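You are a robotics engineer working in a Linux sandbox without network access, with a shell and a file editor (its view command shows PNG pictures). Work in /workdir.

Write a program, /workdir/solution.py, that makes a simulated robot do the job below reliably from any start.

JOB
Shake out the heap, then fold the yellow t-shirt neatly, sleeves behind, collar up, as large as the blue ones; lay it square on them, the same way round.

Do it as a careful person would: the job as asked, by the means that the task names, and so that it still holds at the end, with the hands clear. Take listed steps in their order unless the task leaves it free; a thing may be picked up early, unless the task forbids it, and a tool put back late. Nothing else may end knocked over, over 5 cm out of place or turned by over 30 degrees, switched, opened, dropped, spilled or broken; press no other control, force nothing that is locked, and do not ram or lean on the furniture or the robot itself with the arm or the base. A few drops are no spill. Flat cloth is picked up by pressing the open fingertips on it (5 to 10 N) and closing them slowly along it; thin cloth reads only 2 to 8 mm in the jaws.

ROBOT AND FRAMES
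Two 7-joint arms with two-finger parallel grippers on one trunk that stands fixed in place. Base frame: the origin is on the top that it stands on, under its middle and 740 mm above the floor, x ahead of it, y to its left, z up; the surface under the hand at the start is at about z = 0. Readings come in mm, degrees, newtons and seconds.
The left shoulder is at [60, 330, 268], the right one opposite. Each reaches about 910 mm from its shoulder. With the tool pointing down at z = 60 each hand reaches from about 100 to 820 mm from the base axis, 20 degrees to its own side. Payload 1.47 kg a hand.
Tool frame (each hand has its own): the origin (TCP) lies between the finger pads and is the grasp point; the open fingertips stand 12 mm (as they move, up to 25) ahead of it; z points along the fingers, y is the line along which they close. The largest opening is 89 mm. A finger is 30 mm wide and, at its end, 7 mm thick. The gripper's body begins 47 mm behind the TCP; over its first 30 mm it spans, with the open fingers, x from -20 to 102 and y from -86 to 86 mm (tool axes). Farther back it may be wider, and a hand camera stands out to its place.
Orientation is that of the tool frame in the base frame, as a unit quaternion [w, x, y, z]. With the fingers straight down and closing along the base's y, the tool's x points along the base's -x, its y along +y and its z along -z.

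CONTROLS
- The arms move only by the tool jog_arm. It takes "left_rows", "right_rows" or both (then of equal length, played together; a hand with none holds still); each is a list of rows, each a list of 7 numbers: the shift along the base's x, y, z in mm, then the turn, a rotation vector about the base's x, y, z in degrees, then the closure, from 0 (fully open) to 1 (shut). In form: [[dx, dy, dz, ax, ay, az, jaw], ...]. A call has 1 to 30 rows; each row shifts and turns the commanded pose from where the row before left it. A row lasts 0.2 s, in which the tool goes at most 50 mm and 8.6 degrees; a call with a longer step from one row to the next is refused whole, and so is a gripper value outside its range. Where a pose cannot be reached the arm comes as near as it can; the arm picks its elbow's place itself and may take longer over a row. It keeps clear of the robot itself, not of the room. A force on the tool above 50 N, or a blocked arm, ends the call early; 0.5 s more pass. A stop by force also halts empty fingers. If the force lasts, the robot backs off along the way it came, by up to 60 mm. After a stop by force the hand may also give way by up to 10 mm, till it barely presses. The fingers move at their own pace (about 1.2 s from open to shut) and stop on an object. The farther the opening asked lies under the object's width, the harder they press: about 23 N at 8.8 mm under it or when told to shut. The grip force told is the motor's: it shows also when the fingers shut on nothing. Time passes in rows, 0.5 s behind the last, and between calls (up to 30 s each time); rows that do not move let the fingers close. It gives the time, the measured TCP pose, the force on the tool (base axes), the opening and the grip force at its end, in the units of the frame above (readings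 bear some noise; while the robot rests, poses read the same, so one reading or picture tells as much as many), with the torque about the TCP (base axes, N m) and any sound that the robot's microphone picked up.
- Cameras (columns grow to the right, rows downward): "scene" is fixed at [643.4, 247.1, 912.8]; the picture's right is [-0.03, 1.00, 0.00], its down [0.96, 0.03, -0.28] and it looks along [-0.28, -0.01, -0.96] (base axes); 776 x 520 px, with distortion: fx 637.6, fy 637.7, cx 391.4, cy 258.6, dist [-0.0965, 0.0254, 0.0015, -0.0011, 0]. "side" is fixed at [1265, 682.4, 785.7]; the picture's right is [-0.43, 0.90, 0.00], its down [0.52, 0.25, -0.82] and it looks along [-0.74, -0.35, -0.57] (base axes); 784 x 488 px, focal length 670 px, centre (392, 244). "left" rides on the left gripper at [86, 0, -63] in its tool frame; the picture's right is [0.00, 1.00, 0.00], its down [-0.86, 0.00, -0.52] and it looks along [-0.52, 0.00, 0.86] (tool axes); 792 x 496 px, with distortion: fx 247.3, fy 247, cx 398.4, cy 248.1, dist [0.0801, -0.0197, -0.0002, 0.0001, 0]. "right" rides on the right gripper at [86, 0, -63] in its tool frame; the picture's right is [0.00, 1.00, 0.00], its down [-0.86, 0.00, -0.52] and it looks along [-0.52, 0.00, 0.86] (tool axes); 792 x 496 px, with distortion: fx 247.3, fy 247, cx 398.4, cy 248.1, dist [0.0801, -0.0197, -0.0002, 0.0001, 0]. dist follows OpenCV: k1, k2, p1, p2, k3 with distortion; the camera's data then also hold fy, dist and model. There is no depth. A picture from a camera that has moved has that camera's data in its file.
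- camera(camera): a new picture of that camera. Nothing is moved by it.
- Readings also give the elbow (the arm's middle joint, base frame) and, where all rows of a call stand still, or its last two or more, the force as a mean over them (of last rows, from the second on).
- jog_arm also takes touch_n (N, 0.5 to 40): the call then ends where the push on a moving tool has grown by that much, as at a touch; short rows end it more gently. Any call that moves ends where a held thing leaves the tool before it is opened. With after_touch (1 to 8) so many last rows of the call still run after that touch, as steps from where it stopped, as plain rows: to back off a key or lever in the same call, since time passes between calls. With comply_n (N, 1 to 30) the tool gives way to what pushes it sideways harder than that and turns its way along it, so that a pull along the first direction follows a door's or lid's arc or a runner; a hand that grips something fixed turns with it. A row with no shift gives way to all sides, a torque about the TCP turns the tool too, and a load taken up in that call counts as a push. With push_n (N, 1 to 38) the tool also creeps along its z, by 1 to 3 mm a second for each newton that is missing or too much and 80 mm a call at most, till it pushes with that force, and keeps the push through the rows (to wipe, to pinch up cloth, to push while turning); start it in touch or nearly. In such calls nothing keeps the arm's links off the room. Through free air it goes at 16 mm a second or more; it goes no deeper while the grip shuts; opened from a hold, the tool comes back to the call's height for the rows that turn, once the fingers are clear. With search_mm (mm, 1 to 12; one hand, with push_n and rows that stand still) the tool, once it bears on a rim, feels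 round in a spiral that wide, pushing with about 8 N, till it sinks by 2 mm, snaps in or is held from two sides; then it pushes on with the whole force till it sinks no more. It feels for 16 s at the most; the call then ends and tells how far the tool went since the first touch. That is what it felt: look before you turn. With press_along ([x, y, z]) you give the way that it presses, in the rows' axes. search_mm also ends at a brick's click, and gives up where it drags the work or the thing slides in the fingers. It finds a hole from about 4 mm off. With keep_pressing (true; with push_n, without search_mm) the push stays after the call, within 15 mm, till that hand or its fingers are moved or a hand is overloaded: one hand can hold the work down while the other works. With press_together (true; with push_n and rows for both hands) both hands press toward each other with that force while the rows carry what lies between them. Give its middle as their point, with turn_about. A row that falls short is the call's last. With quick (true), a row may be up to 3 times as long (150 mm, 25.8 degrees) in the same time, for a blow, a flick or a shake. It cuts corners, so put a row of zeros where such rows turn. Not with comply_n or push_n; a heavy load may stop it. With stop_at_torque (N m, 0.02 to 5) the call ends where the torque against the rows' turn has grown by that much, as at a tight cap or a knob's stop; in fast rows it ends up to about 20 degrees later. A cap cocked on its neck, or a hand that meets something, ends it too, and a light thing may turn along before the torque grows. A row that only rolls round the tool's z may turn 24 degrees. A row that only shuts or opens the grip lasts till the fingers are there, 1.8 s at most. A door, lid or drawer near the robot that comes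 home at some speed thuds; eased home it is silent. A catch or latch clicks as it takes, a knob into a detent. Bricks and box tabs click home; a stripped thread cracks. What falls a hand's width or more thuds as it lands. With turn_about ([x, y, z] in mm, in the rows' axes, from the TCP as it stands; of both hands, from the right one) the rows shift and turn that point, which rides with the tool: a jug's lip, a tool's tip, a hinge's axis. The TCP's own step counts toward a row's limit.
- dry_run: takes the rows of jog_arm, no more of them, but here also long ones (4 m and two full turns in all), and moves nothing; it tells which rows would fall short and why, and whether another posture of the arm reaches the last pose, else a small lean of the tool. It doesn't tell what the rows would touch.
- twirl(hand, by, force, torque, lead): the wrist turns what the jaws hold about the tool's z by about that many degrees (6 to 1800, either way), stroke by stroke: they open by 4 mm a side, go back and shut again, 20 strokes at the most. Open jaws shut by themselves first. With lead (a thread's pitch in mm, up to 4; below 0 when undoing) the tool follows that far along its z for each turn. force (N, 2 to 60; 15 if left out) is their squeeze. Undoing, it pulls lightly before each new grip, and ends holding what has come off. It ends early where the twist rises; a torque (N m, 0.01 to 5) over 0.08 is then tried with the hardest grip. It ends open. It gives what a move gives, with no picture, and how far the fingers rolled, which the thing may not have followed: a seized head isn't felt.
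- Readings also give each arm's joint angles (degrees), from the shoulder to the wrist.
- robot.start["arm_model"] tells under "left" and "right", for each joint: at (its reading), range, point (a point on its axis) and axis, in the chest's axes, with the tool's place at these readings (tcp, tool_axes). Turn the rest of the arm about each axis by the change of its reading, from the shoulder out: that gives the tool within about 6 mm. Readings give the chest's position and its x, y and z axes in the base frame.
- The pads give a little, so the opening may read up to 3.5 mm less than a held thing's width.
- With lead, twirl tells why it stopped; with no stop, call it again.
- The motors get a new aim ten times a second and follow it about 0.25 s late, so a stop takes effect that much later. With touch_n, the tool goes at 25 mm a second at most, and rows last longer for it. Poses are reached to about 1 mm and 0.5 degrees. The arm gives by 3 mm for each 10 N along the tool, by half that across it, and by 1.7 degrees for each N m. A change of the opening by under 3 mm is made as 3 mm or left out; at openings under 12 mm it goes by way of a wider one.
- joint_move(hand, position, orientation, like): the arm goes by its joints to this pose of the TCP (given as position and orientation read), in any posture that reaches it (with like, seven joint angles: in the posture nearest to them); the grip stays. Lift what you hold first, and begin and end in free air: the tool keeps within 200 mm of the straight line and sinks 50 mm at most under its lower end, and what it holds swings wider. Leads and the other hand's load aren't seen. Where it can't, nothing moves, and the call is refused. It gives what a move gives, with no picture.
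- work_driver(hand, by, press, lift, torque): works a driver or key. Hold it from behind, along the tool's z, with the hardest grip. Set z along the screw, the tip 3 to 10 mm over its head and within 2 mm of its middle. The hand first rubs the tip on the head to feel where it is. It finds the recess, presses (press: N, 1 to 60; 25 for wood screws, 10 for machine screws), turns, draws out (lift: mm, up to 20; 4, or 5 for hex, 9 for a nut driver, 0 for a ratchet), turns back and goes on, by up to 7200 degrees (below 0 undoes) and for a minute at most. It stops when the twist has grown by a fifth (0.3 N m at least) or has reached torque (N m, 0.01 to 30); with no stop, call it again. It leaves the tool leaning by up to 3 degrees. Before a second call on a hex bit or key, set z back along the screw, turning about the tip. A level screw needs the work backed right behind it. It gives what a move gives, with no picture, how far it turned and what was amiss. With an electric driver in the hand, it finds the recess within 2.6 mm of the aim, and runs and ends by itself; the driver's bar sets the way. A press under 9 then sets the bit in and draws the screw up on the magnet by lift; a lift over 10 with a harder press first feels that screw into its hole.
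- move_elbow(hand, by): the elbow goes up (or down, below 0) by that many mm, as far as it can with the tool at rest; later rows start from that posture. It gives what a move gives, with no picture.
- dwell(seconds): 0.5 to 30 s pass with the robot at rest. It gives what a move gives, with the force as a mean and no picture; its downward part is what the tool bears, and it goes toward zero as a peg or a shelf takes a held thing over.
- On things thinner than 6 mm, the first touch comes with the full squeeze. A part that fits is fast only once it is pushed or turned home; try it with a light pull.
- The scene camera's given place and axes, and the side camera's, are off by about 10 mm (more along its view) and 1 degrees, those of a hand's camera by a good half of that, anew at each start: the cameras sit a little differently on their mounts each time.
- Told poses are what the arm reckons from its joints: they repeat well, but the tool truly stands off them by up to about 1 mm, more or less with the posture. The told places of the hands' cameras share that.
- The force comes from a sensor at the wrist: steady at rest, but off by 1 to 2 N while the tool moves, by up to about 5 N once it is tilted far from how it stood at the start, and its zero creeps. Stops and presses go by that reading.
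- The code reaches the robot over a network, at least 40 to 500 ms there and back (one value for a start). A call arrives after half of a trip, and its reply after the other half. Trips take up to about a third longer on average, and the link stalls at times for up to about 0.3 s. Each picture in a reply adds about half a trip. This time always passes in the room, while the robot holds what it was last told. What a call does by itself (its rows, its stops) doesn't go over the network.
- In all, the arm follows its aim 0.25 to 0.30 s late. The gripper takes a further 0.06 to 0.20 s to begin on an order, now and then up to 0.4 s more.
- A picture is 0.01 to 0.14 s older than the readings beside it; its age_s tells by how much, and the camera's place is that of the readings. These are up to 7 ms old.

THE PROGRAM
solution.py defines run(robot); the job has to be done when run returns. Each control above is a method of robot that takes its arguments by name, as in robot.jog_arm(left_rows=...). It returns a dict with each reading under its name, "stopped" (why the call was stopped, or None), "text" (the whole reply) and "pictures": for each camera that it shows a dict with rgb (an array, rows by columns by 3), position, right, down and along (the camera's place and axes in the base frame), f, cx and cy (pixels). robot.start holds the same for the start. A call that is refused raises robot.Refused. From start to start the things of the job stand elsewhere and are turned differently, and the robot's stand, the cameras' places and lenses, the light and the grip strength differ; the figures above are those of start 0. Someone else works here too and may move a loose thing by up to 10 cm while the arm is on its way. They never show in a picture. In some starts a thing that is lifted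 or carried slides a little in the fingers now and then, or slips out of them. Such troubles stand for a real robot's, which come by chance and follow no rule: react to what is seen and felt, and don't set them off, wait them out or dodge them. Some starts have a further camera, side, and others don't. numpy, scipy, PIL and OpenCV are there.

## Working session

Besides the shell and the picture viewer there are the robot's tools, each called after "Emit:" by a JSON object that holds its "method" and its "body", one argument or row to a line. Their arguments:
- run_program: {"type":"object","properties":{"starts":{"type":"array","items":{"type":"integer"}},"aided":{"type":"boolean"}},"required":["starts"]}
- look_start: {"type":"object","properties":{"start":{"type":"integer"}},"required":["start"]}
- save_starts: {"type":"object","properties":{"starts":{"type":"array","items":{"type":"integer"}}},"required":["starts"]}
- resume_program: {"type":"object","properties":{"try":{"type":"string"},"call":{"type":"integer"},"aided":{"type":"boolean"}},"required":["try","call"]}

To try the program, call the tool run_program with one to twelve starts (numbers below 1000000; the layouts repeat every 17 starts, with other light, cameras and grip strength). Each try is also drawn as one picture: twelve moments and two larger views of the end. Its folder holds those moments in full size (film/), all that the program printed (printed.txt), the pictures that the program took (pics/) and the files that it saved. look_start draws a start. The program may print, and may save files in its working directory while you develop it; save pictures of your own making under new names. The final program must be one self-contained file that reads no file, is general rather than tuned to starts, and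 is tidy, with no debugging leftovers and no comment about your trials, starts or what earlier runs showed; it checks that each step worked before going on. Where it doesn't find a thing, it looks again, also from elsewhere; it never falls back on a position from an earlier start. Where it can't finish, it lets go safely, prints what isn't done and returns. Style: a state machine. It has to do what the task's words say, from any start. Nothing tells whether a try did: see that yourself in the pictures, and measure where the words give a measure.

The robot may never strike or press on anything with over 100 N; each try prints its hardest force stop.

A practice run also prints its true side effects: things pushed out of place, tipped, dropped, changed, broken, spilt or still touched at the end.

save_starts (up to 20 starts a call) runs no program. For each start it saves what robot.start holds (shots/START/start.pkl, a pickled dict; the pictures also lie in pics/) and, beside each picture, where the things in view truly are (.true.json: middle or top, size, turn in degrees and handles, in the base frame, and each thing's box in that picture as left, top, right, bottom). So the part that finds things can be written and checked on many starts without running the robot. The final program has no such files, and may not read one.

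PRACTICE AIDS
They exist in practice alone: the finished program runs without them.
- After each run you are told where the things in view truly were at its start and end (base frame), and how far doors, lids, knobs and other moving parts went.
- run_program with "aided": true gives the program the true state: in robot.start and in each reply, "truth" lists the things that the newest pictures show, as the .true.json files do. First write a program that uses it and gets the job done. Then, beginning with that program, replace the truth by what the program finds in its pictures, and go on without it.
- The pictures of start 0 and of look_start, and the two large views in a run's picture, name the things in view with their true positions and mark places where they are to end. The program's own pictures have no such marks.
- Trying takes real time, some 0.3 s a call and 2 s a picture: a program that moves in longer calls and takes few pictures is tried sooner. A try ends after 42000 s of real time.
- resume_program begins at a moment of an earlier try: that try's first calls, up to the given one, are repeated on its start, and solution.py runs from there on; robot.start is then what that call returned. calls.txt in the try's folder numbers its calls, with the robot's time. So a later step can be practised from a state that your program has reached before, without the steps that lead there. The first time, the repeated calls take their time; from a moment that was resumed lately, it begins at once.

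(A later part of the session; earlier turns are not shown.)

```bash
cd /workdir; python - <<'E'
import sys; sys.path.insert(0,'/workdir/dev')
from ed import edit
edit('src/e_moves.py',
('''            for hand in order:
                courses[hand] = self.planner.shape(hand, keys[hand], others)
                if not courses[hand].ok:
                    break
''','''            for hand in order:
                course = courses[hand] = self.planner.shape(hand, keys[hand], others)
                if hand != order[-1] and course.strain < 30:
                    # The other hand's path is only a guess so far; it will give way.
                    course.strain = self.planner.roll(hand, course.postures[:1], course.positions[None], course.frames[None])[0][0]
                if course.strain > 10:
                    break
'''))
edit('src/b_arm.py',('+ 20 * ~arm.plain(q)','+ 30 * ~arm.plain(q)'),('        self.ok = strain < 10\n',''),
('''            frames = spin(axes[..., 2]) @ spin(axes[..., 0] + axes[..., 1]) @ wanted
''','''            frames = spin(axes[..., 2]) @ spin(axes[..., 0] + axes[..., 1]) @ wanted
'''),
('''        self.positions = np.array([key.position for key in keys])
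''','''        self.positions = np.array([key.position for key in keys]) + sag(frames, 0.0)[:, None] * UP
'''),
('''def easy_lean(away):''','''def sag(frame, opening):
    """How far the lowest corner of the fingertips of a leaning hand lies under their middle."""
    return np.abs(frame[..., 2, :2]) @ [15, opening / 2 + 4]


def easy_lean(away):'''))
edit('src/e_moves.py',('(place + np.abs(frame[2, :2]) @ [15, openings[hand] / 2] * UP, frame)','(place + (sag(frame, openings[hand]) - sag(frame, 8.0)) * UP, frame)'))
edit('dev/why.py',('if not c.ok:','if c.strain>10:'))
edit('dev/lab.py',("up={h:drop(x.frames[-3],gap)*UP for h,x in c.items()}","up={h:(sag(x.frames[-3],gap+6)-sag(x.frames[-3],0))*UP for h,x in c.items()}"),
("{h:u*.6+.5*UP for h,u in up.items()}","{h:u+.5*UP for h,u in up.items()}"),
("def fold2(",'''def hh_lay3(L,frame,spot,alpha=40):
    h=L.handler; sides=dict(zip(HANDS,(1,-1) if frame.side[1]>0 else (-1,1))); keys={}; hem=100-np.mean([L.outline.extent(frame.at([x,100]),-frame.up) for x in(-140,140)])
    grips={k:Grip(frame.at([s*(L.outline.extent(frame.at([0,25]),s*frame.side)-1),hem+1])+3*UP,heading(frame.angle+180+s*alpha),12) for k,s in sides.items()}
    span=norm(grips['left'].held-grips['right'].held); mid=(grips['left'].held+grips['right'].held)/2; print('span',span)
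    a0=bearing(grips['left'].held-grips['right'].held); ends={k:(1 if (spot.side[1]>0)==(k=='left') else -1) for k in HANDS}; turn=wrap(bearing(ends['left']*spot.side)-a0)
    top=spot.at([0,535])+462*UP
    for first in(0,1):
      for second in(0,1):
        for (k,g),pick in zip(grips.items(),(first,second)):
            s=1 if k=='left' else -1; yaw=g.yaws(h.bases[k])[-pick]; ks=g.keys(yaw,h.bases[k])
            twist=turn-wrap(2*(yaw-a0))*(ends[k]!=sides[k]); print(k,'yaw',yaw,'twist',twist)
            for sh,he in((.1,.3),(.55,.8),(1,1)): ks.append(Key(at_height(mid+sh*(top-mid)+s*heading(a0+sh*turn)*(span/2-4+10*sh),he*462),yaw+sh*(turn+twist)/2,85*he,40*he+35,40))
            out=ends[k]*spot.side
            for sh,w,roll,pitch in((.7,10,75,60),(.35,10,55,55),(.08,8,35,40)): ks.append(Key(spot.at([0,15+sh*520])+out*(span/2+w)+(sh*450+12)*UP,yaw+twist+sh*(turn-twist)/2,roll,pitch,20+30*sh))
            way=heading(spot.angle+180+ends[k]*alpha); end=spot.at([0,15])+out*(span/2)+8*UP
            ks+=[Key(p,yaw+twist,22,25,15,-22*way) for p in(end,end+28*way,end+28*way+HOVER*UP)]; keys[k]=ks
        c=h.plan(keys)
        if c: break
      if c: break
    describe(c); L.take(grips,c); L.snap('shut',HANDS)
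    L.rows().by(25*UP,130).along(c,[2],300).along(c,[3,4],420).rest(1).along(c,[5,6,7,8],300).play(); L.grip('down'); L.snap('down',[*HANDS,L.cam]); let_go2(L,c)
def fold2('''))
E
python /tmp/t.py | head -5; cat > q/24.py <<'E'
L=X(robot,1,(287,59,164))
if hasattr(robot,'c'): L.see('start',F1.at(pattern())[pattern()[:,1]<330])
else: L.outline=pickle.load(open(glob.glob('/workdir/runs/015*/see_start.pkl')[0],'rb'))[0]
F=fit_pattern(L.outline,pattern()[pattern()[:,1]<230],[F1]); print(F.origin,F.angle)
spot=Frame([258,380,0],344); hh_lay3(L,F,spot); L.see('laid',spot.at(pattern())); h=L.handler
sp=Spread(L.outline,L.views,1); F=sp.frame; print('SPREAD',F.origin,F.angle,np.array(sp.flaws)*10,sp.face,getattr(sp,'contrast',None)); folds={}
def job(F,side,what):
    ups,outs=side_profile(L.outline,F,side); hem=100-L.outline.extent(F.at([side*130,100]),-F.up)
    if what=='s': k=(outs-500*((ups<290)|(ups>400))).argmax(); g=Grip(F.at([side*(outs[k]-3),ups[k]])+3*UP,side*F.side)
    elif what=='h': g=Grip(F.at([side*L.outline.extent(F.at([0,hem+16]),side*F.side),hem+16])+3*UP,side*F.side,9)
    else: k=(outs-ups/20).argmax(); g=Grip(F.at([side*outs[k],ups[k]+6])+3*UP,side*F.side,np.clip((outs[k]-107)/2.2,8,11))
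    x,y=F.local(g.held); return g,F.at([side*min(218-side*x,side*x-10),y])+(11+12*(what=='s' and side<0))*UP
for side in(1,-1):
    jobs=[job(F,side,w) for w in 'hs']
    todo=['hs'] if h.plan_any([o for _,o in h.hands_for(jobs)],fold_keys) else ['h','s']
    for n,what in enumerate(todo+['x']):
        if what=='x' and side_profile(L.outline,F,side)[1].max()<124: break
        fold2(L,*zip(*[job(F,side,w) for w in what]),f's{side}_{what}')
        L.see(f's{side}_{what}',F.at(pattern()),6); F=refit(L,F,folds,side)
    folds[side]=np.median(side_profile(L.outline,F,side)[1])
F=refit(L,F,folds,0); F=Frame(F.at([(folds[1]-folds[-1])/2,0]),F.angle); hem=100-L.outline.extent(F.at([0,100]),-F.up)
for xs in((84,-84),(78,-78),(70,-84),(84,-70),(70,-70)):
    g=[Grip(F.at([x,200+L.outline.extent(F.at((x,200)),F.up)])+5*UP,F.up,12) for x in xs]; t=[mirror(F,x,1,237+hem/2,24) for x in g]
    if h.plan_any([o for _,o in h.hands_for(list(zip(g,t)))],fold_keys): break
fold2(L,g,t,'half',height=8,speed=240,snap=True); L.see('half',ring(F.at([0,117]),190),15,half=220)
b=L.outline.box().facing(F.angle+180); print('BOX',b.origin,b.angle,b.size); L.side('packet')
pile=L.room.pile; g=Grip(b.origin-b.up*L.outline.extent(b.origin,-b.up)+5*UP,-b.up,14); goal=pile.at([0,-116+30])
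g,c=h.plan_any([o for _,o in h.hands_for([(g,(goal,-pile.up,41))])],hang_keys); describe(c); L.take(g,c,15)
L.rows(c).along(c,[2],120).play(); L.snap('dragged',[*c,L.cam])
L.rows(c).along(c,[3,4],220).play(); L.grip('hang'); L.snap('hang',[*HANDS,'scene',L.cam])
L.rows(c).along(c,[5,6],200).rest(2).along(c,[7,8,9],200).play(); L.snap('laid',[*c,L.cam]); let_go2(L,c)
L.see('pile',ring(pile.origin,190),55,half=220); b=L.outline.box().facing(pile.angle); print('BOX',pile.local(b.origin),b.angle-pile.angle,b.size); L.side('end')
E
python - <<'E'
import sys; sys.path.insert(0,'/workdir/dev')
from ed import edit
edit('dev/lab.py',('''    h=L.handler; g,c=h.plan_any([o for _,o in h.hands_for(list(zip(grips,targets)))],fold_keys); describe(c); L.take(g,c,height)
    n=len(next(iter(c.values())).positions)
    if snap''','''    h=L.handler; g,c=next(filter(None,(h.plan_any([o for _,o in h.hands_for(list(zip(grips,targets)))],fold_keys) for _ in range(5)))); describe(c); L.take(g,c,height)
    n=len(next(iter(c.values())).positions)
    if snap'''))
E
timeout 560 python /tmp/dry.py q/24.py 2>&1 | grep -v "camera\|jog_arm\|joint_move" > /tmp/o.txt; head -42 /tmp/o.txt | cut -c1-150; grep -v "yaw .* lean" /tmp/o.txt | tail -n +20 | cut -c1-150
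```

```text
[np.float64(1.4520732734249933)] [array([639.5, 176.2,   5. ]), array([691.3, 340.2,   5. ])] [array([254.6, 297.5,  26. ]), array([306.3, 461.6,  26. ])]
  left strain 10.4
      8 [283. 469.  34.] other 11@2 miss 5
      9 [283. 469. 137.] other 17@4 miss 6
  left strain 10.4
clock 07:51:04
   MOCK clearance -22 jm {'left': (-22, 13, -22, [322.0, 453.0, 351.0]), 'right': (152, 4, 152, [385.0, 68.0, 343.0])}
  SEE start area 169572.0 {'size': None, 'top_z': 129.0, 'lies_open': 0.18, 'own_corners': [[588.0, 416.0, 2.0], [509.0, 435.0, 1.0], [551.0, 553.0, 1
[630.6 333.    0. ] 156.8993548868359
span 302.0608142085508
left yaw -73.10064511316413 twist -72.89935488683577
right yaw 26.899354886835887 twist 87.10064511316416
left yaw -73.10064511316413 twist -72.89935488683577
right yaw 26.899354886835887 twist 87.10064511316416
left yaw 106.89935488683587 twist -72.89935488683577
right yaw 26.899354886835887 twist 87.10064511316416
  COURSE left strain 0.6
       [685. 485. 112.] yaw 114 lean 13 toward -81
       [685. 485.   8.] yaw 108 lean 20 toward -90
       [684. 468. 142.] yaw 110 lean 14 toward -70
       [750. 426. 380.] yaw 65 lean 54 toward -54
       [816. 383. 470.] yaw 62 lean 73 toward -33
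       [667. 430. 333.] yaw 34 lean 37 toward -77
       [492. 480. 175.] yaw 41 lean 22 toward -109
       [356. 517.  54.] yaw 30 lean 23 toward -161
       [314. 521.  14.] yaw 30 lean 28 toward -100
       [298. 544.  14.] yaw 32 lean 28 toward -92
       [298. 544. 117.] yaw 35 lean 36 toward -64
  COURSE right strain 0.4
       [559. 191. 118.] yaw 35 lean 39 toward 56
       [559. 191.  10.] yaw 31 lean 27 toward 44
       [571. 194. 148.] yaw 41 lean 40 toward 46
       [650. 138. 383.] yaw 82 lean 62 toward 67
       [729.  82. 477.] yaw 133 lean 81 toward 56
       [578. 121. 335.] yaw 105 lean 33 toward 75
       [403. 171. 177.] yaw 108 lean 31 toward 83
       [269. 212.  53.] yaw 115 lean 20 toward 96
       [231. 231.  12.] yaw 121 lean 26 toward 53
       [205. 219.  12.] yaw 118 lean 28 toward 48
       [205. 219. 120.] yaw 123 lean 35 toward 61
  AIM left [-7.5  1.5  0. ]
  AIM right [0.  1.5 0. ]
  GRIP shut l w3.5 g0 z3.0 f[0 0 0] r w3.5 g0 z3.0 f[0 0 0]
  GRIP down l w3.5 g0 z14.1 f[0 0 0] r w3.5 g0 z12.2 f[0 0 0]
   MOCK clearance 10 jm {'left': (42, 13, 42, [250.0, 488.0, 299.0]), 'right': (100, 4, 100, [205.0, 221.0, 120.0])}
  SEE laid area 162340.0 {'size': None, 'top_z': 129.0, 'lies_open': 0.18, 'own_corners': [[588.0, 416.0, 2.0], [509.0, 435.0, 1.0], [551.0, 553.0, 1.
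SPREAD [248.8 387.6   0. ] 344.6008099048254 [ 3.4 -0.4  5.4  2.4  4.3] -1 0.07600263
SPREAD [248.8 387.6   0. ] 344.6008099048254 [ 3.4 -0.4  5.4  2.4  4.3] -1 0.07600263
  COURSE left strain 0.0
  COURSE right strain 0.2
  AIM left [ 0.  -1.5  0. ]
  AIM right [ 0. -3.  0.]
  GRIP shut l w3.5 g0 z3.0 f[0 0 0] r w3.5 g0 z3.0 f[0 0 0]
  GRIP over l w3.5 g0 z12.8 f[0 0 0] r w3.5 g0 z11.7 f[0 0 0]
  SEE s1_hs area 127140.0 {'size': None, 'top_z': 129.0, 'lies_open': 0.18, 'own_corners': [[588.0, 416.0, 2.0], [509.0, 435.0, 1.0], [551.0, 553.0, 1
  FRAME
   [248.1 383.8   0. ]
   344.6
   [ 94.  98.  96.  97.  99.  99. 100. 100. 100. 102. 102. 101. 103. 101. 103. 103. 102. 102. 102. 101. 101. 101. 101. 100. 100. 100.  98.]
   [169. 169. 169. 169. 170. 170. 170. 170. 171. 171. 170. 169. 170. 170. 170. 170. 171. 183. 196. 209. 223. 234. 233. 205. 183. 162. 138.]
  COURSE left strain 0.4
  AIM left [-6.  0.  0.]
  GRIP shut l w3.5 g0 z3.0 f[0 0 0] r w89.0 g0 z415.0 f[0 0 0]
  GRIP over l w3.5 g0 z17.0 f[0 0 0] r w89.0 g0 z415.0 f[0 0 0]
  SEE s-1_h area 130868.0 {'size': None, 'top_z': 129.0, 'lies_open': 0.18, 'own_corners': [[588.0, 416.0, 2.0], [509.0, 435.0, 1.0], [551.0, 553.0, 1
  FRAME
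   [247.6 383.9   0. ]
   344.7
   [ 94. 100.  97.  97. 101.  99. 101. 102. 102. 102. 103. 102. 103. 103. 103. 103. 103. 103. 103. 102. 102. 101. 102. 101.  99. 101.  99.]
   [173. 173. 171. 171. 171. 172. 170. 170. 170. 169. 168. 169. 167. 169. 170. 170. 216. 228. 239. 251. 259. 242. 223. 201. 184. 163. 136.]
  COURSE left strain 0.0
  AIM left [-4.5  1.5  0. ]
  GRIP shut l w3.5 g0 z3.0 f[0 0 0] r w89.0 g0 z211.6 f[0 0 0]
  GRIP over l w3.5 g0 z24.9 f[0 0 0] r w89.0 g0 z211.6 f[0 0 0]
  SEE s-1_s area 109012.0 {'size': None, 'top_z': 129.0, 'lies_open': 0.18, 'own_corners': [[588.0, 416.0, 2.0], [509.0, 435.0, 1.0], [551.0, 553.0, 1
  FRAME
   [249.3 383.2   0. ]
   344.0
   [ 95.  97.  96.  98. 101. 100. 100. 102. 102. 103. 105. 103. 104. 103. 103. 104. 103. 103. 103. 101. 102. 101.  99. 101. 101. 100.  98.]
   [175. 172. 173. 174. 172. 171. 171. 172. 170. 166. 157. 152. 146. 139. 131. 127. 124. 120. 118. 117. 114. 107. 104. 102. 100.  97.  96.]
  COURSE left strain 0.4
  AIM left [-4.5  0.   0. ]
  GRIP shut l w3.5 g0 z3.0 f[0 0 0] r w89.0 g0 z423.6 f[0 0 0]
  GRIP over l w3.5 g0 z14.5 f[0 0 0] r w89.0 g0 z423.6 f[0 0 0]
  SEE s-1_x area 104304.0 {'size': None, 'top_z': 129.0, 'lies_open': 0.18, 'own_corners': [[588.0, 416.0, 2.0], [509.0, 435.0, 1.0], [551.0, 553.0, 1
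  FRAME
   [249.5 383.5   0. ]
   344.0
   [ 95.  98.  98.  98. 101. 101. 100. 102. 102. 103. 105. 102. 104. 104. 103. 104. 102. 102. 104. 101. 101. 100. 100. 101.  99.  98.  98.]
   [ 92. 100. 113. 124. 141. 154. 167. 170. 170. 165. 158. 152. 145. 139. 133. 129. 126. 124. 122. 119. 113. 109. 106. 102. 100.  98.  97.]
  FRAME
   [251.2 385.    0. ]
   343.4
   [ 97. 100.  99.  99. 102. 102. 101. 103. 102. 103. 105. 102. 104. 103. 102. 103. 101. 101. 102.  99.  99.  98.  98.  99.  96.  96.  95.]
   [ 91. 101. 113. 128. 142. 154. 167. 170. 170. 165. 157. 151. 144. 138. 133. 131. 125. 126. 124. 120. 115. 109. 107. 104. 103. 100.  98.]
  COURSE left strain 0.9
  COURSE right strain 0.0
  AIM left [-9. -3.  0.]
  AIM right [0. 0. 0.]
  GRIP shut l w3.5 g0 z7.7 f[0 0 0] r w3.5 g0 z3.0 f[0 0 0]
  GRIP over l w3.5 g0 z29.5 f[0 0 0] r w3.5 g0 z28.2 f[0 0 0]
  SEE half area 58108.0 {'size': None, 'top_z': 129.0, 'lies_open': 0.18, 'own_corners': [[588.0, 416.0, 2.0], [509.0, 435.0, 1.0], [551.0, 553.0, 1.0
BOX [360.1 370.3   0. ] 166.86383296232793 [281.9 223.5]
  COURSE left strain 1.8
  AIM left [0. 0. 0.]
  GRIP shut l w3.5 g0 z6.3 f[0 0 0] r w89.0 g0 z193.9 f[0 0 0]
  GRIP hang l w3.5 g0 z297.9 f[0 0 0] r w89.0 g0 z193.9 f[0 0 0]
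  SEE pile area 28504.0 {'size': None, 'top_z': 129.0, 'lies_open': 0.18, 'own_corners': [[588.0, 416.0, 2.0], [509.0, 435.0, 1.0], [551.0, 553.0, 1.0
BOX [24.9 24.1] -7.881312969962067 [190.6 156. ]
```

Emit:
{"method": "resume_program", "body": {
  "try": "007_start1",
  "call": 102,
  "aided": true
}}

```text
start 1: the program ran to its end; ended at 438 s after 136 calls; force stops 0; side effects: none; picture: runs/016_start1/film.png
truly, at the start (base frame, mm): yellow t-shirt middle [520.0, 458.0, 35.0], its own corners (two of the hem, then the upper outer ends) [[588.0, 416.0, 2.0], [509.0, 435.0, 1.0], [551.0, 553.0, 1.0], [539.0, 365.0, 3.0]], the middle of its top edge [462.0, 547.0, 2.0], 18% lying open; folded blue t-shirt middle [287.0, 59.0, 31.0], turned 74.0 degrees; folded blue t-shirt middle [288.0, 55.0, 10.0], turned 71.0 degrees
truly, at the end (base frame, mm): yellow t-shirt middle [253.0, 65.0, 58.0], its own corners (two of the hem, then the upper outer ends) [[156.0, 145.0, 12.0], [157.0, 74.0, 29.0], [132.0, -12.0, 14.0], [198.0, 163.0, 38.0]], the middle of its top edge [178.0, 73.0, 53.0], 26% lying open; folded blue t-shirt middle [287.0, 59.0, 31.0], turned 74.0 degrees; folded blue t-shirt middle [288.0, 55.0, 10.0], turned 71.0 degrees
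408.9(+2.4)  l[448, 320, 134] w89.0 f1 r[516, -369, 245] w89.0 f0 dq 1
104 camera left  | think 0.0 real 2/1282 t 408.9(+0.0) 
  AIM left [-3.  -1.5  0. ]
105 jog_arm 4  | think 0.2 real 10/1292 t 410.9(+2.0)  l[448, 323, 33] w39.7 f0 r[516, -369, 245] w89.0 f0
106 jog_arm 4 push | think 0.0 real 67/1359 t 412.9(+2.0)  l[433, 326, 29] w4.8 f6 r[516, -369, 245] w89.0 f0
  GRIP shut l w4.8 g23 z4.6 f[0.1 0.2 5.5] r w89.0 g0 z220.1 f[-0.3  0.3 -0.2]
107 jog_arm 4  | think 0.0 real 75/1434 t 414.4(+1.5)  l[496, 307, 66] w4.8 f0 r[516, -369, 245] w89.0 f1
108 camera left  | think 0.0 real 10/1444 t 414.4(+0.0) 
109 camera side  | think 0.0 real 15/1459 t 414.4(+0.0) 
110 jog_arm 8  | think 0.0 real 156/1615 t 417.3(+2.9)  l[351, 347, 322] w4.8 f2 r[516, -369, 245] w89.0 f0
  GRIP hang l w4.8 g22 z299.0 f[-0.1  0.7 -1.4] r w89.0 g0 z220.0 f[-0.3  0.3 -0.1]
111 camera left  | think 0.0 real 11/1626 t 417.3(+0.0) 
112 camera right  | think 0.0 real 18/1644 t 417.3(+0.0) 
113 camera scene  | think 0.0 real 15/1659 t 417.3(+0.0) 
114 camera side  | think 0.0 real 11/1670 t 417.3(+0.0) 
115 jog_arm 22  | think 0.0 real 256/1926 t 423.4(+6.1)  l[377, 28, 82] w4.5 f2 r[516, -368, 245] w89.0 f0
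116 camera left  | think 0.0 real 10/1937 t 423.4(+0.0) 
117 camera side  | think 0.0 real 13/1949 t 423.4(+0.0) 
118 jog_arm 7  | think 0.0 real 63/2012 t 425.9(+2.5)  l[390, 25, 189] w89.0 f0 r[516, -368, 245] w89.0 f0
119 joint_move left  | think 0.5 real 7/2020 t 428.7(+2.8)  l[134, 40, 401] w89.0 f4 r[516, -368, 245] w89.0 f0 dq 1
120 joint_move left  | think 0.0 real 6/2026 t 430.9(+2.2)  l[395, 30, 275] w89.0 f2 r[516, -368, 245] w89.0 f0 dq 2
121 joint_move right  | think 0.0 real 4/2030 t 432.5(+1.6)  l[394, 30, 275] w89.0 f2 r[548, -300, 447] w89.0 f1 dq 3
122 joint_move right  | think 0.0 real 5/2035 t 434.0(+1.5)  l[394, 30, 275] w89.0 f2 r[310, 4, 637] w89.0 f2 dq 1
123 joint_move right  | think 0.0 real 7/2042 t 436.2(+2.2)  l[394, 29, 275] w89.0 f2 r[200, 40, 270] w89.0 f0 dq 1
124 camera right  | think 0.0 real 2/2044 t 436.2(+0.0) 
125 camera left  | think 0.0 real 2/2046 t 436.2(+0.0) 
126 camera scene  | think 0.0 real 2/2048 t 436.2(+0.0) 
  SEE pile area 34192.0 {'size': None, 'top_z': 106.0, 'lies_open': 0.26, 'own_corners': [[156.0, 145.0, 12.0], [157.0, 74.0, 29.0], [132.0, -12.0, 14.0], [198.0, 163.0, 38.0]], 'neck': [178.0, 73.0, 53.0]}
BOX [-9.9 26.6] -15.867189380151046 [182.8 206.6]
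127 camera side  | think 0.6 real 4/2052 t 436.2(+0.0) 
END 08:27:16
```

```bash
cd /workdir; grep -v "yaw .* lean\|camera\|jog_arm\|joint_move" runs/016_start1/printed.txt | cut -c1-220; python dev/ms.py 3 660 '016*/c*.jpg'; cp /tmp/m.jpg /tmp/m1.jpg; ls runs/016_start1/*.jpg;  python dev/ms.py 4 500 '016*/p*.jpg'
```

```text
EXPERIMENT 24.py 07:53:04
clock 07:53:04
  SEE start area 130280.0 {'size': None, 'top_z': 29.0, 'lies_open': 0.71, 'own_corners': [[694.0, 495.0, 2.0], [562.0, 173.0, 4.0], [203.0, 211.0, 4.0], [388.0, 638.0, 4.0]], 'neck': [375.0, 394.0, 2.0]}
[635.  323.7   0. ] 158.1725076367082
span 315.0608142085507
left yaw -71.8274923632918 twist -74.17250763670819
right yaw 28.172507636708204 twist 85.82749236329181
left yaw -71.8274923632918 twist -74.17250763670819
right yaw 28.172507636708204 twist 85.82749236329181
left yaw 108.1725076367082 twist -74.17250763670819
right yaw 28.172507636708204 twist 85.82749236329181
  COURSE left strain 0.5
  COURSE right strain 0.3
  AIM left [0. 6. 0.]
  AIM right [-1.5  4.5  0. ]
  GRIP shut l w2.9 g23 z2.9 f[-0.4 -0.5  5.7] r w2.6 g23 z6.3 f[-0.2  1.3  4.4]
  GRIP down l w2.9 g23 z9.7 f[ 1.  -1.3  0.7] r w2.6 g23 z8.1 f[-0.1  0.2 -0.1]
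  SEE laid area 184120.0 {'size': None, 'top_z': 16.0, 'lies_open': 0.98, 'own_corners': [[308.0, 543.0, 12.0], [226.0, 225.0, 4.0], [557.0, 29.0, 8.0], [681.0, 532.0, 1.0]], 'neck': [712.0, 258.0, 2.0]}
SPREAD [275.6 390.2   0. ] 344.50268470266747 [ 7.1  8.  -0.2  0.2 -7.8] 1 0.055309683
  COURSE left strain 0.0
  COURSE right strain 1.0
  AIM left [-6. -3.  0.]
  AIM right [-7.5 -1.5  0. ]
  GRIP shut l w2.9 g23 z1.7 f[0.1 0.5 4.7] r w3.5 g23 z1.6 f[0.2 0.3 4.2]
  GRIP over l w2.9 g23 z9.7 f[ 1.1 -1.1  1.7] r w3.5 g22 z10.9 f[0.1 0.  0.1]
  SEE s1_hs area 140056.0 {'size': None, 'top_z': 33.0, 'lies_open': 0.77, 'own_corners': [[307.0, 543.0, 11.0], [264.0, 345.0, 13.0], [635.0, 325.0, 14.0], [681.0, 532.0, 1.0]], 'neck': [711.0, 258.0, 2.0]}
  FRAME
   [264.4 395.3   0. ]
   344.6
   [108. 111. 113. 113. 115. 115. 116. 115. 116. 116. 115. 115. 115. 115. 114. 114. 114. 113. 115. 115. 115. 115. 116. 115. 114. 111. 111.]
   [167. 170. 170. 168. 168. 169. 169. 169. 168. 168. 168. 168. 167. 167. 167. 167. 168. 211. 220. 224. 233. 242. 251. 237. 216. 188. 160.]
  COURSE left strain 0.4
  AIM left [-3.  -4.5  0. ]
  GRIP shut l w2.9 g22 z4.9 f[ 0.6 -0.7  1.7] r w89.0 g0 z434.0 f[-0.5  0.4 -0.3]
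  GRIP over l w2.9 g23 z15.2 f[-0.1  0.4  0.7] r w89.0 g0 z434.0 f[-0.3  0.7 -0.3]
  SEE s-1_h area 126968.0 {'size': None, 'top_z': 33.0, 'lies_open': 0.7, 'own_corners': [[282.0, 451.0, 19.0], [264.0, 346.0, 13.0], [634.0, 326.0, 14.0], [661.0, 539.0, 2.0]], 'neck': [710.0, 260.0, 2.0]}
  FRAME
   [261.6 390.3   0. ]
   344.7
   [108. 111. 113. 115. 115. 116. 116. 116. 116. 116. 117. 116. 117. 116. 116. 115. 114. 114. 114. 115. 115. 115. 115. 115. 112. 110. 110.]
   [105. 106. 106. 108. 111. 117. 121. 123. 126. 128. 130. 134. 137. 139. 144. 148. 200. 209. 219. 234. 249. 241. 226. 207. 188. 167. 144.]
  COURSE left strain 0.0
  AIM left [0.  4.5 0. ]
  GRIP shut l w3.8 g6 z1.4 f[ 0.3 -1.3  4.6] r w89.0 g0 z231.8 f[-0.1  0.4 -0.3]
  GRIP over l w3.8 g6 z23.4 f[-0.3  0.8 -0.6] r w89.0 g0 z231.8 f[-0.1  0.4 -0.2]
  SEE s-1_s area 107376.0 {'size': None, 'top_z': 33.0, 'lies_open': 0.59, 'own_corners': [[286.0, 435.0, 15.0], [264.0, 346.0, 13.0], [635.0, 327.0, 9.0], [591.0, 293.0, 19.0]], 'neck': [710.0, 260.0, 2.0]}
  FRAME
   [266.8 395.4   0. ]
   344.7
   [109. 111. 112. 114. 115. 116. 116. 117. 117. 117. 117. 116. 116. 116. 116. 116. 115. 115. 114. 115. 114. 114. 114. 114. 113. 109. 109.]
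   [104. 106. 106. 109. 111. 113. 114. 116. 116. 116. 117. 117. 116. 115. 116. 116. 118. 116. 114. 113. 113. 113. 112. 111. 112. 110. 110.]
  FRAME
   [266.8 395.5   0. ]
   344.7
   [109. 111. 113. 114. 115. 116. 116. 118. 117. 117. 117. 117. 116. 116. 116. 116. 116. 115. 114. 115. 115. 114. 114. 114. 114. 110. 109.]
   [104. 106. 106. 109. 111. 113. 113. 116. 116. 116. 116. 117. 115. 115. 115. 116. 118. 115. 114. 112. 112. 113. 112. 111. 111. 109. 110.]
  COURSE left strain 2.5
  COURSE right strain 0.0
  AIM left [-6.  0.  0.]
  AIM right [-4.5  0.   0. ]
  GRIP shut l w1.9 g23 z8.0 f[ 0.4 -0.9  3.9] r w3.5 g23 z10.5 f[-1.3  1.1  5. ]
  GRIP over l w1.9 g23 z28.3 f[ 0.2 -1.1  0.2] r w3.5 g23 z26.9 f[0.6 1.  0.6]
  SEE half area 52948.0 {'size': None, 'top_z': 49.0, 'lies_open': 0.3, 'own_corners': [[287.0, 441.0, 14.0], [264.0, 346.0, 9.0], [318.0, 334.0, 9.0], [418.0, 439.0, 9.0]], 'neck': [263.0, 381.0, 7.0]}
BOX [362.3 355.4   0. ] 162.76694708409184 [242.  213.1]
  COURSE left strain 1.5
  AIM left [-3.  -1.5  0. ]
  GRIP shut l w4.8 g23 z4.6 f[0.1 0.2 5.5] r w89.0 g0 z220.1 f[-0.3  0.3 -0.2]
  GRIP hang l w4.8 g22 z299.0 f[-0.1  0.7 -1.4] r w89.0 g0 z220.0 f[-0.3  0.3 -0.1]
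  SEE pile area 34192.0 {'size': None, 'top_z': 106.0, 'lies_open': 0.26, 'own_corners': [[156.0, 145.0, 12.0], [157.0, 74.0, 29.0], [132.0, -12.0, 14.0], [198.0, 163.0, 38.0]], 'neck': [178.0, 73.0, 53.0]}
BOX [-9.9 26.6] -15.867189380151046 [182.8 206.6]
END 08:27:16
runs/016_start1/c01_start.jpg
runs/016_start1/c07_laid.jpg
runs/016_start1/c09_s1_hs.jpg
runs/016_start1/c11_s-1_h.jpg
runs/016_start1/c13_s-1_s.jpg
runs/016_start1/c20_half.jpg
runs/016_start1/c30_pile.jpg
runs/016_start1/p02_shut_left.jpg
runs/016_start1/p03_shut_right.jpg
runs/016_start1/p04_down_left.jpg
runs/016_start1/p05_down_right.jpg
runs/016_start1/p06_down_side.jpg
runs/016_start1/p08_s1_hs_over_left.jpg
runs/016_start1/p10_s-1_h_over_left.jpg
runs/016_start1/p12_s-1_s_over_left.jpg
runs/016_start1/p14_half_mid_left.jpg
runs/016_start1/p15_half_mid_right.jpg
runs/016_start1/p16_half_mid_side.jpg
runs/016_start1/p17_half_over_left.jpg
runs/016_start1/p18_half_over_right.jpg
runs/016_start1/p19_half_over_side.jpg
runs/016_start1/p21_packet_side.jpg
runs/016_start1/p22_dragged_left.jpg
runs/016_start1/p23_dragged_side.jpg
runs/016_start1/p24_hang_left.jpg
runs/016_start1/p25_hang_right.jpg
runs/016_start1/p26_hang_scene.jpg
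runs/016_start1/p27_hang_side.jpg
runs/016_start1/p28_laid_left.jpg
runs/016_start1/p29_laid_side.jpg
runs/016_start1/p31_end_side.jpg
```

View /tmp/m1.jpg

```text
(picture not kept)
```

View /tmp/m.jpg

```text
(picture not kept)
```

```bash
cd /workdir; cat dev/ms.py; python - <<'E'
import cv2,numpy as np
d='/workdir/runs/016_start1/'
ims=[cv2.resize(cv2.imread(d+f)[150:400,250:620],None,fx=2.6,fy=2.6,interpolation=cv2.INTER_CUBIC) for f in('p16_half_mid_side.jpg','p19_half_over_side.jpg','p21_packet_side.jpg','p23_dragged_side.jpg')]
cv2.imwrite('/tmp/m.jpg',np.vstack([np.hstack(ims[:2]),np.hstack(ims[2:])]))
E
grep -n -A22 "COURSE left strain 2.5" runs/016_start1/printed.txt | cut -c1-100; grep "jog_arm" runs/016_start1/printed.txt | tail -12 | cut -c1-140
```

```text
"""python dev/ms.py COLS WIDTH 'glob[:x0,y0,x1,y1]' ..."""
import sys,glob,cv2,numpy as np
from pm import mont
items=[]
for a in sys.argv[3:]:
    g,*crop=a.split(':')
    for f in sorted(glob.glob('/workdir/runs/'+g)):
        im=cv2.imread(f)
        if crop and 'side' not in f and 'scene' not in f: x0,y0,x1,y1=map(int,crop[0].split(',')); im=im[y0:y1,x0:x1]
        items.append((np.clip(im*min(115/np.median(im),2.5),0,255).astype('u1'),f.split('/runs/')[1][:3]+' '+f.split('/')[-1][:-4]))
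mont(items,int(sys.argv[1]),int(sys.argv[2]))
206:  COURSE left strain 2.5
207-       [720. 358. 113.] yaw 73 lean 11 toward -125
208-       [720. 358.   7.] yaw 76 lean 10 toward -143
209-       [660. 374.  79.] yaw 74 lean 11 toward -98
210-       [592. 393. 147.] yaw 74 lean 9 toward -88
211-       [516. 413. 174.] yaw 74 lean 9 toward -67
212-       [441. 434. 156.] yaw 75 lean 18 toward -63
213-       [372. 453.  95.] yaw 74 lean 26 toward -41
214-       [327. 465.  28.] yaw 74 lean 23 toward -41
215-       [304. 472.  32.] yaw 69 lean 26 toward -51
216-       [304. 472. 133.] yaw 73 lean 18 toward -53
217-  COURSE right strain 0.0
218-       [690. 192. 120.] yaw 57 lean 43 toward 63
219-       [690. 192.  14.] yaw 48 lean 36 toward 58
220-       [627. 209.  90.] yaw 44 lean 38 toward 90
221-       [554. 229. 161.] yaw 46 lean 26 toward 86
222-       [472. 251. 190.] yaw 47 lean 28 toward 102
223-       [390. 274. 169.] yaw 45 lean 32 toward 102
224-       [317. 294.  98.] yaw 52 lean 8 toward 94
225-       [268. 307.  27.] yaw 47 lean 14 toward 100
226-       [245. 313.  30.] yaw 46 lean 14 toward 99
227-       [245. 313. 132.] yaw 50 lean 12 toward 101
228-79 joint_move left  | think 2.9 real 10/962 t 376.1(+6.8)  l[319, 460, 142] w89.0 f2 r[433, 217,
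72 jog_arm 6  | think 0.0 real 24/929 t 361.6(+2.5)  l[575, 276, 153] w89.0 f0 r[436, -56, 257] w89.0 f0
85 jog_arm 5  | think 0.2 real 17/994 t 384.1(+2.7)  l[717, 360, 33] w35.8 f1 r[677, 180, 34] w35.5 f1
86 jog_arm 4 push | think 0.0 real 31/1025 t 386.1(+2.0)  l[704, 364, 33] w1.9 f4 r[667, 190, 31] w3.5 f5
87 jog_arm 8  | think 0.0 real 71/1096 t 389.3(+3.2)  l[509, 416, 196] w1.9 f1 r[472, 236, 207] w3.5 f1
91 jog_arm 7  | think 0.0 real 68/1186 t 392.9(+3.6)  l[314, 472, 51] w1.9 f1 r[263, 302, 51] w3.5 f1
95 jog_arm 6  | think 0.0 real 39/1245 t 395.7(+2.8)  l[292, 478, 156] w81.3 f1 r[241, 308, 156] w89.0 f1
105 jog_arm 4  | think 0.2 real 10/1292 t 410.9(+2.0)  l[448, 323, 33] w39.7 f0 r[516, -369, 245] w89.0 f0
106 jog_arm 4 push | think 0.0 real 67/1359 t 412.9(+2.0)  l[433, 326, 29] w4.8 f6 r[516, -369, 245] w89.0 f0
107 jog_arm 4  | think 0.0 real 75/1434 t 414.4(+1.5)  l[496, 307, 66] w4.8 f0 r[516, -369, 245] w89.0 f1
110 jog_arm 8  | think 0.0 real 156/1615 t 417.3(+2.9)  l[351, 347, 322] w4.8 f2 r[516, -369, 245] w89.0 f0
115 jog_arm 22  | think 0.0 real 256/1926 t 423.4(+6.1)  l[377, 28, 82] w4.5 f2 r[516, -368, 245] w89.0 f0
118 jog_arm 7  | think 0.0 real 63/2012 t 425.9(+2.5)  l[390, 25, 189] w89.0 f0 r[516, -368, 245] w89.0 f0
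```

View /tmp/m.jpg

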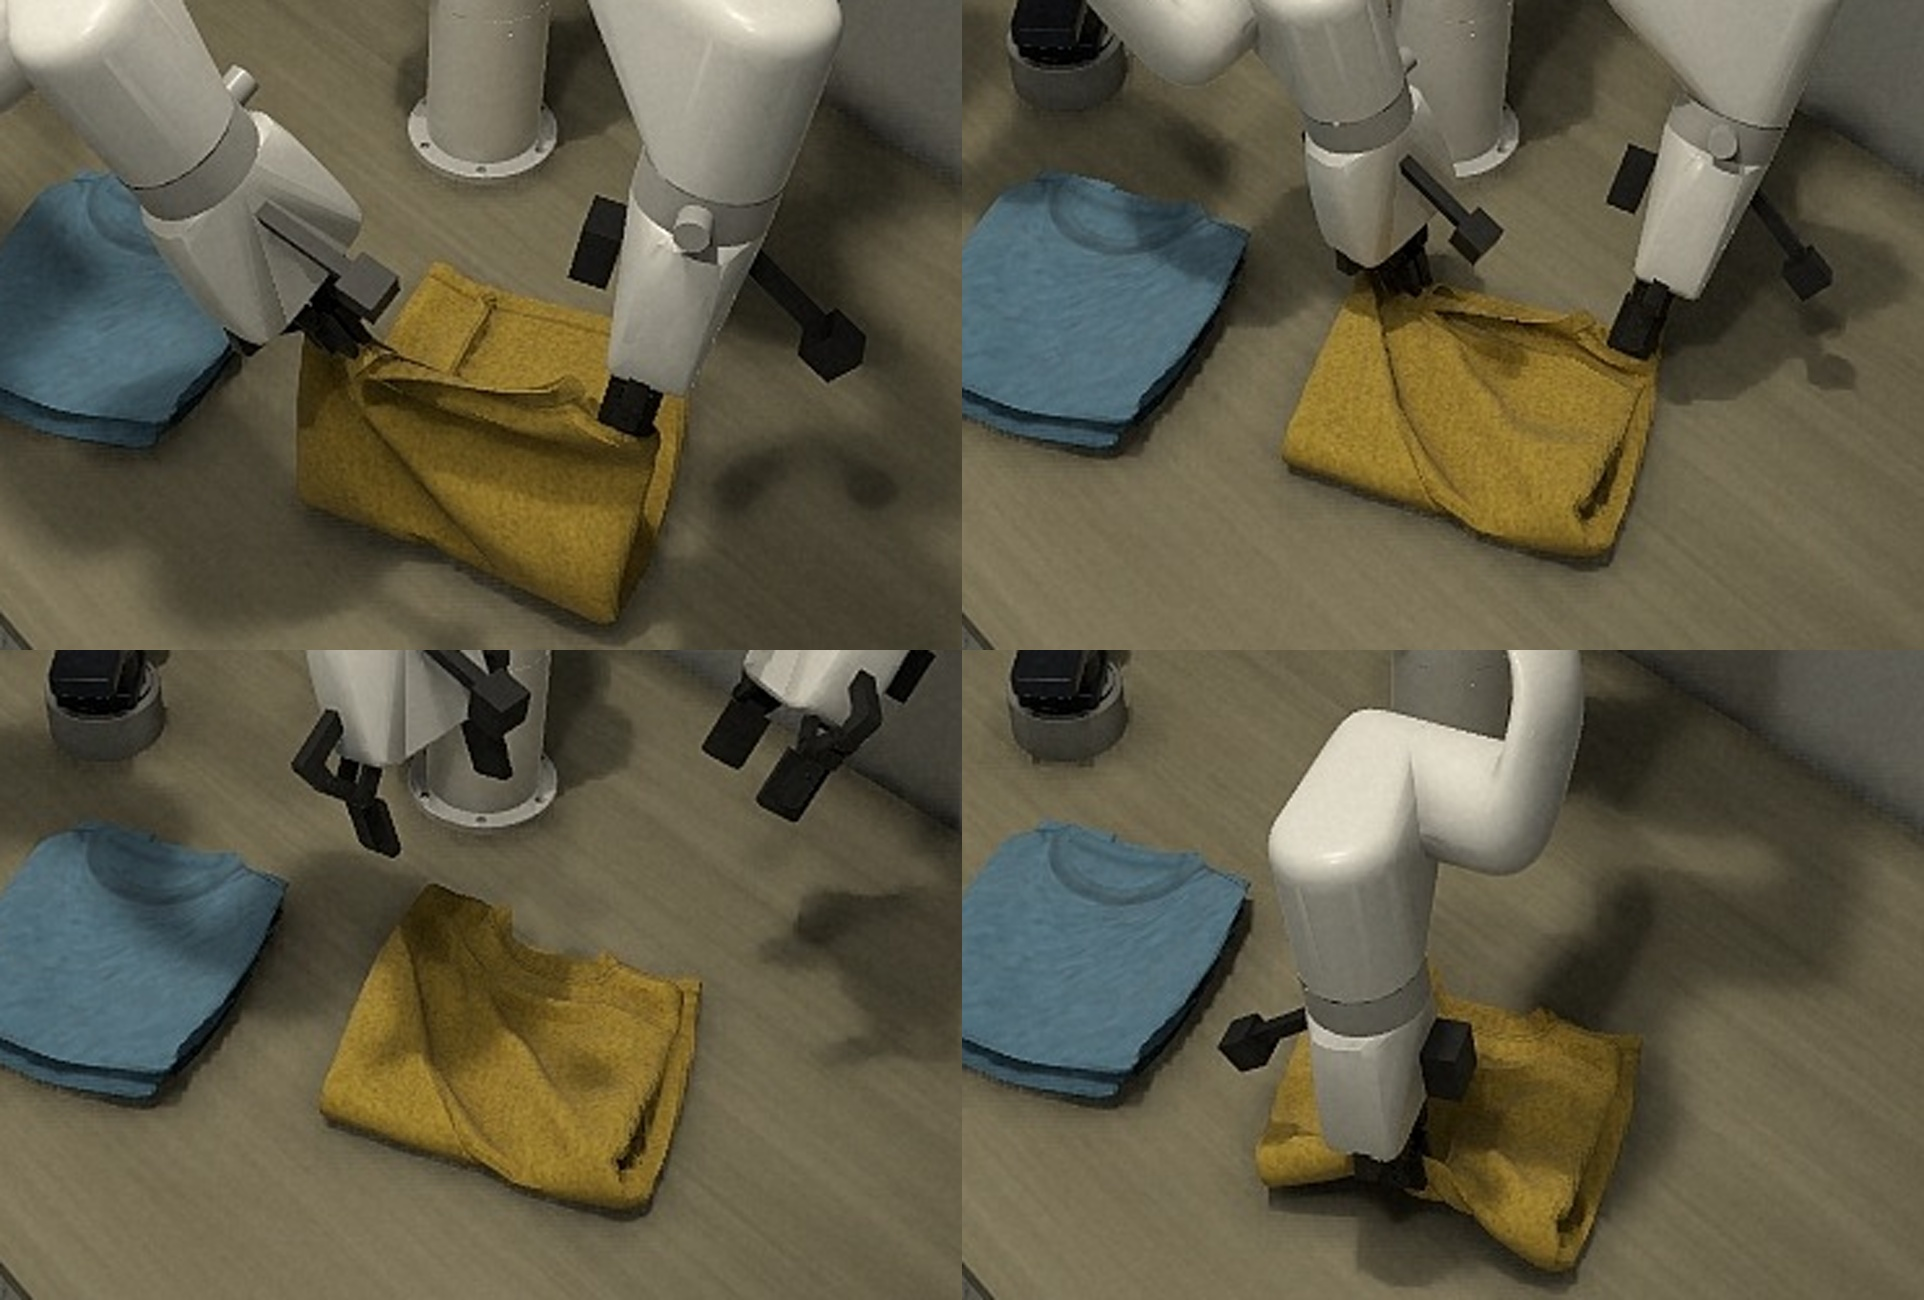

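```bash
cd /workdir; ls; wc -l src/*.py dev/*.py; cat solution.py; ls runs | tail -30
```

```text
data
dev
pics
q
runs
shots
solution.py
src
start0
   166 src/a_geom.py
   323 src/b_arm.py
   150 src/c_body.py
   289 src/d_sight.py
   395 src/e_moves.py
   347 src/f_plans.py
   158 src/g_eyes.py
    73 src/h_holds.py
   261 src/i_job.py
   155 src/z_weights.py
    70 dev/acts.py
    34 dev/aid.py
    47 dev/b1.py
    12 dev/build.py
    21 dev/charts.py
   416 dev/cloth.py
   121 dev/core.py
   118 dev/draw.py
     5 dev/ed.py
    87 dev/exp005.py
    20 dev/fold1.py
    52 dev/foldtest.py
    60 dev/gaptest.py
    61 dev/gen.py
    49 dev/hooks.py
   189 dev/jit.py
   183 dev/lab.py
    14 dev/lib.py
    89 dev/mock.py
    48 dev/mock0.py
    12 dev/mont.py
    11 dev/ms.py
    74 dev/net.py
    25 dev/ov.py
    24 dev/piles.py
    23 dev/pinches.py
    14 dev/pm.py
     7 dev/sheet.py
    41 dev/spots.py
    30 dev/stat1.py
    26 dev/steptest.py
    56 dev/table.py
    27 dev/top.py
    21 dev/why.py
  4404 total
import sys; sys.path.insert(0,'/workdir/dev')
from lab import run
005_start5
005_start6
005_start9
006_start0
006_start10
006_start12
006_start13
006_start16
006_start2
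006_start3
006_start4
006_start5
006_start6
006_start7
006_start9
007_start0
007_start1
007_start14
007_start2
007_start3
007_start9
008_start1
009_start2
010_start1
011_start1
012_start1
013_start1
014_start1
015_start1
016_start1
```

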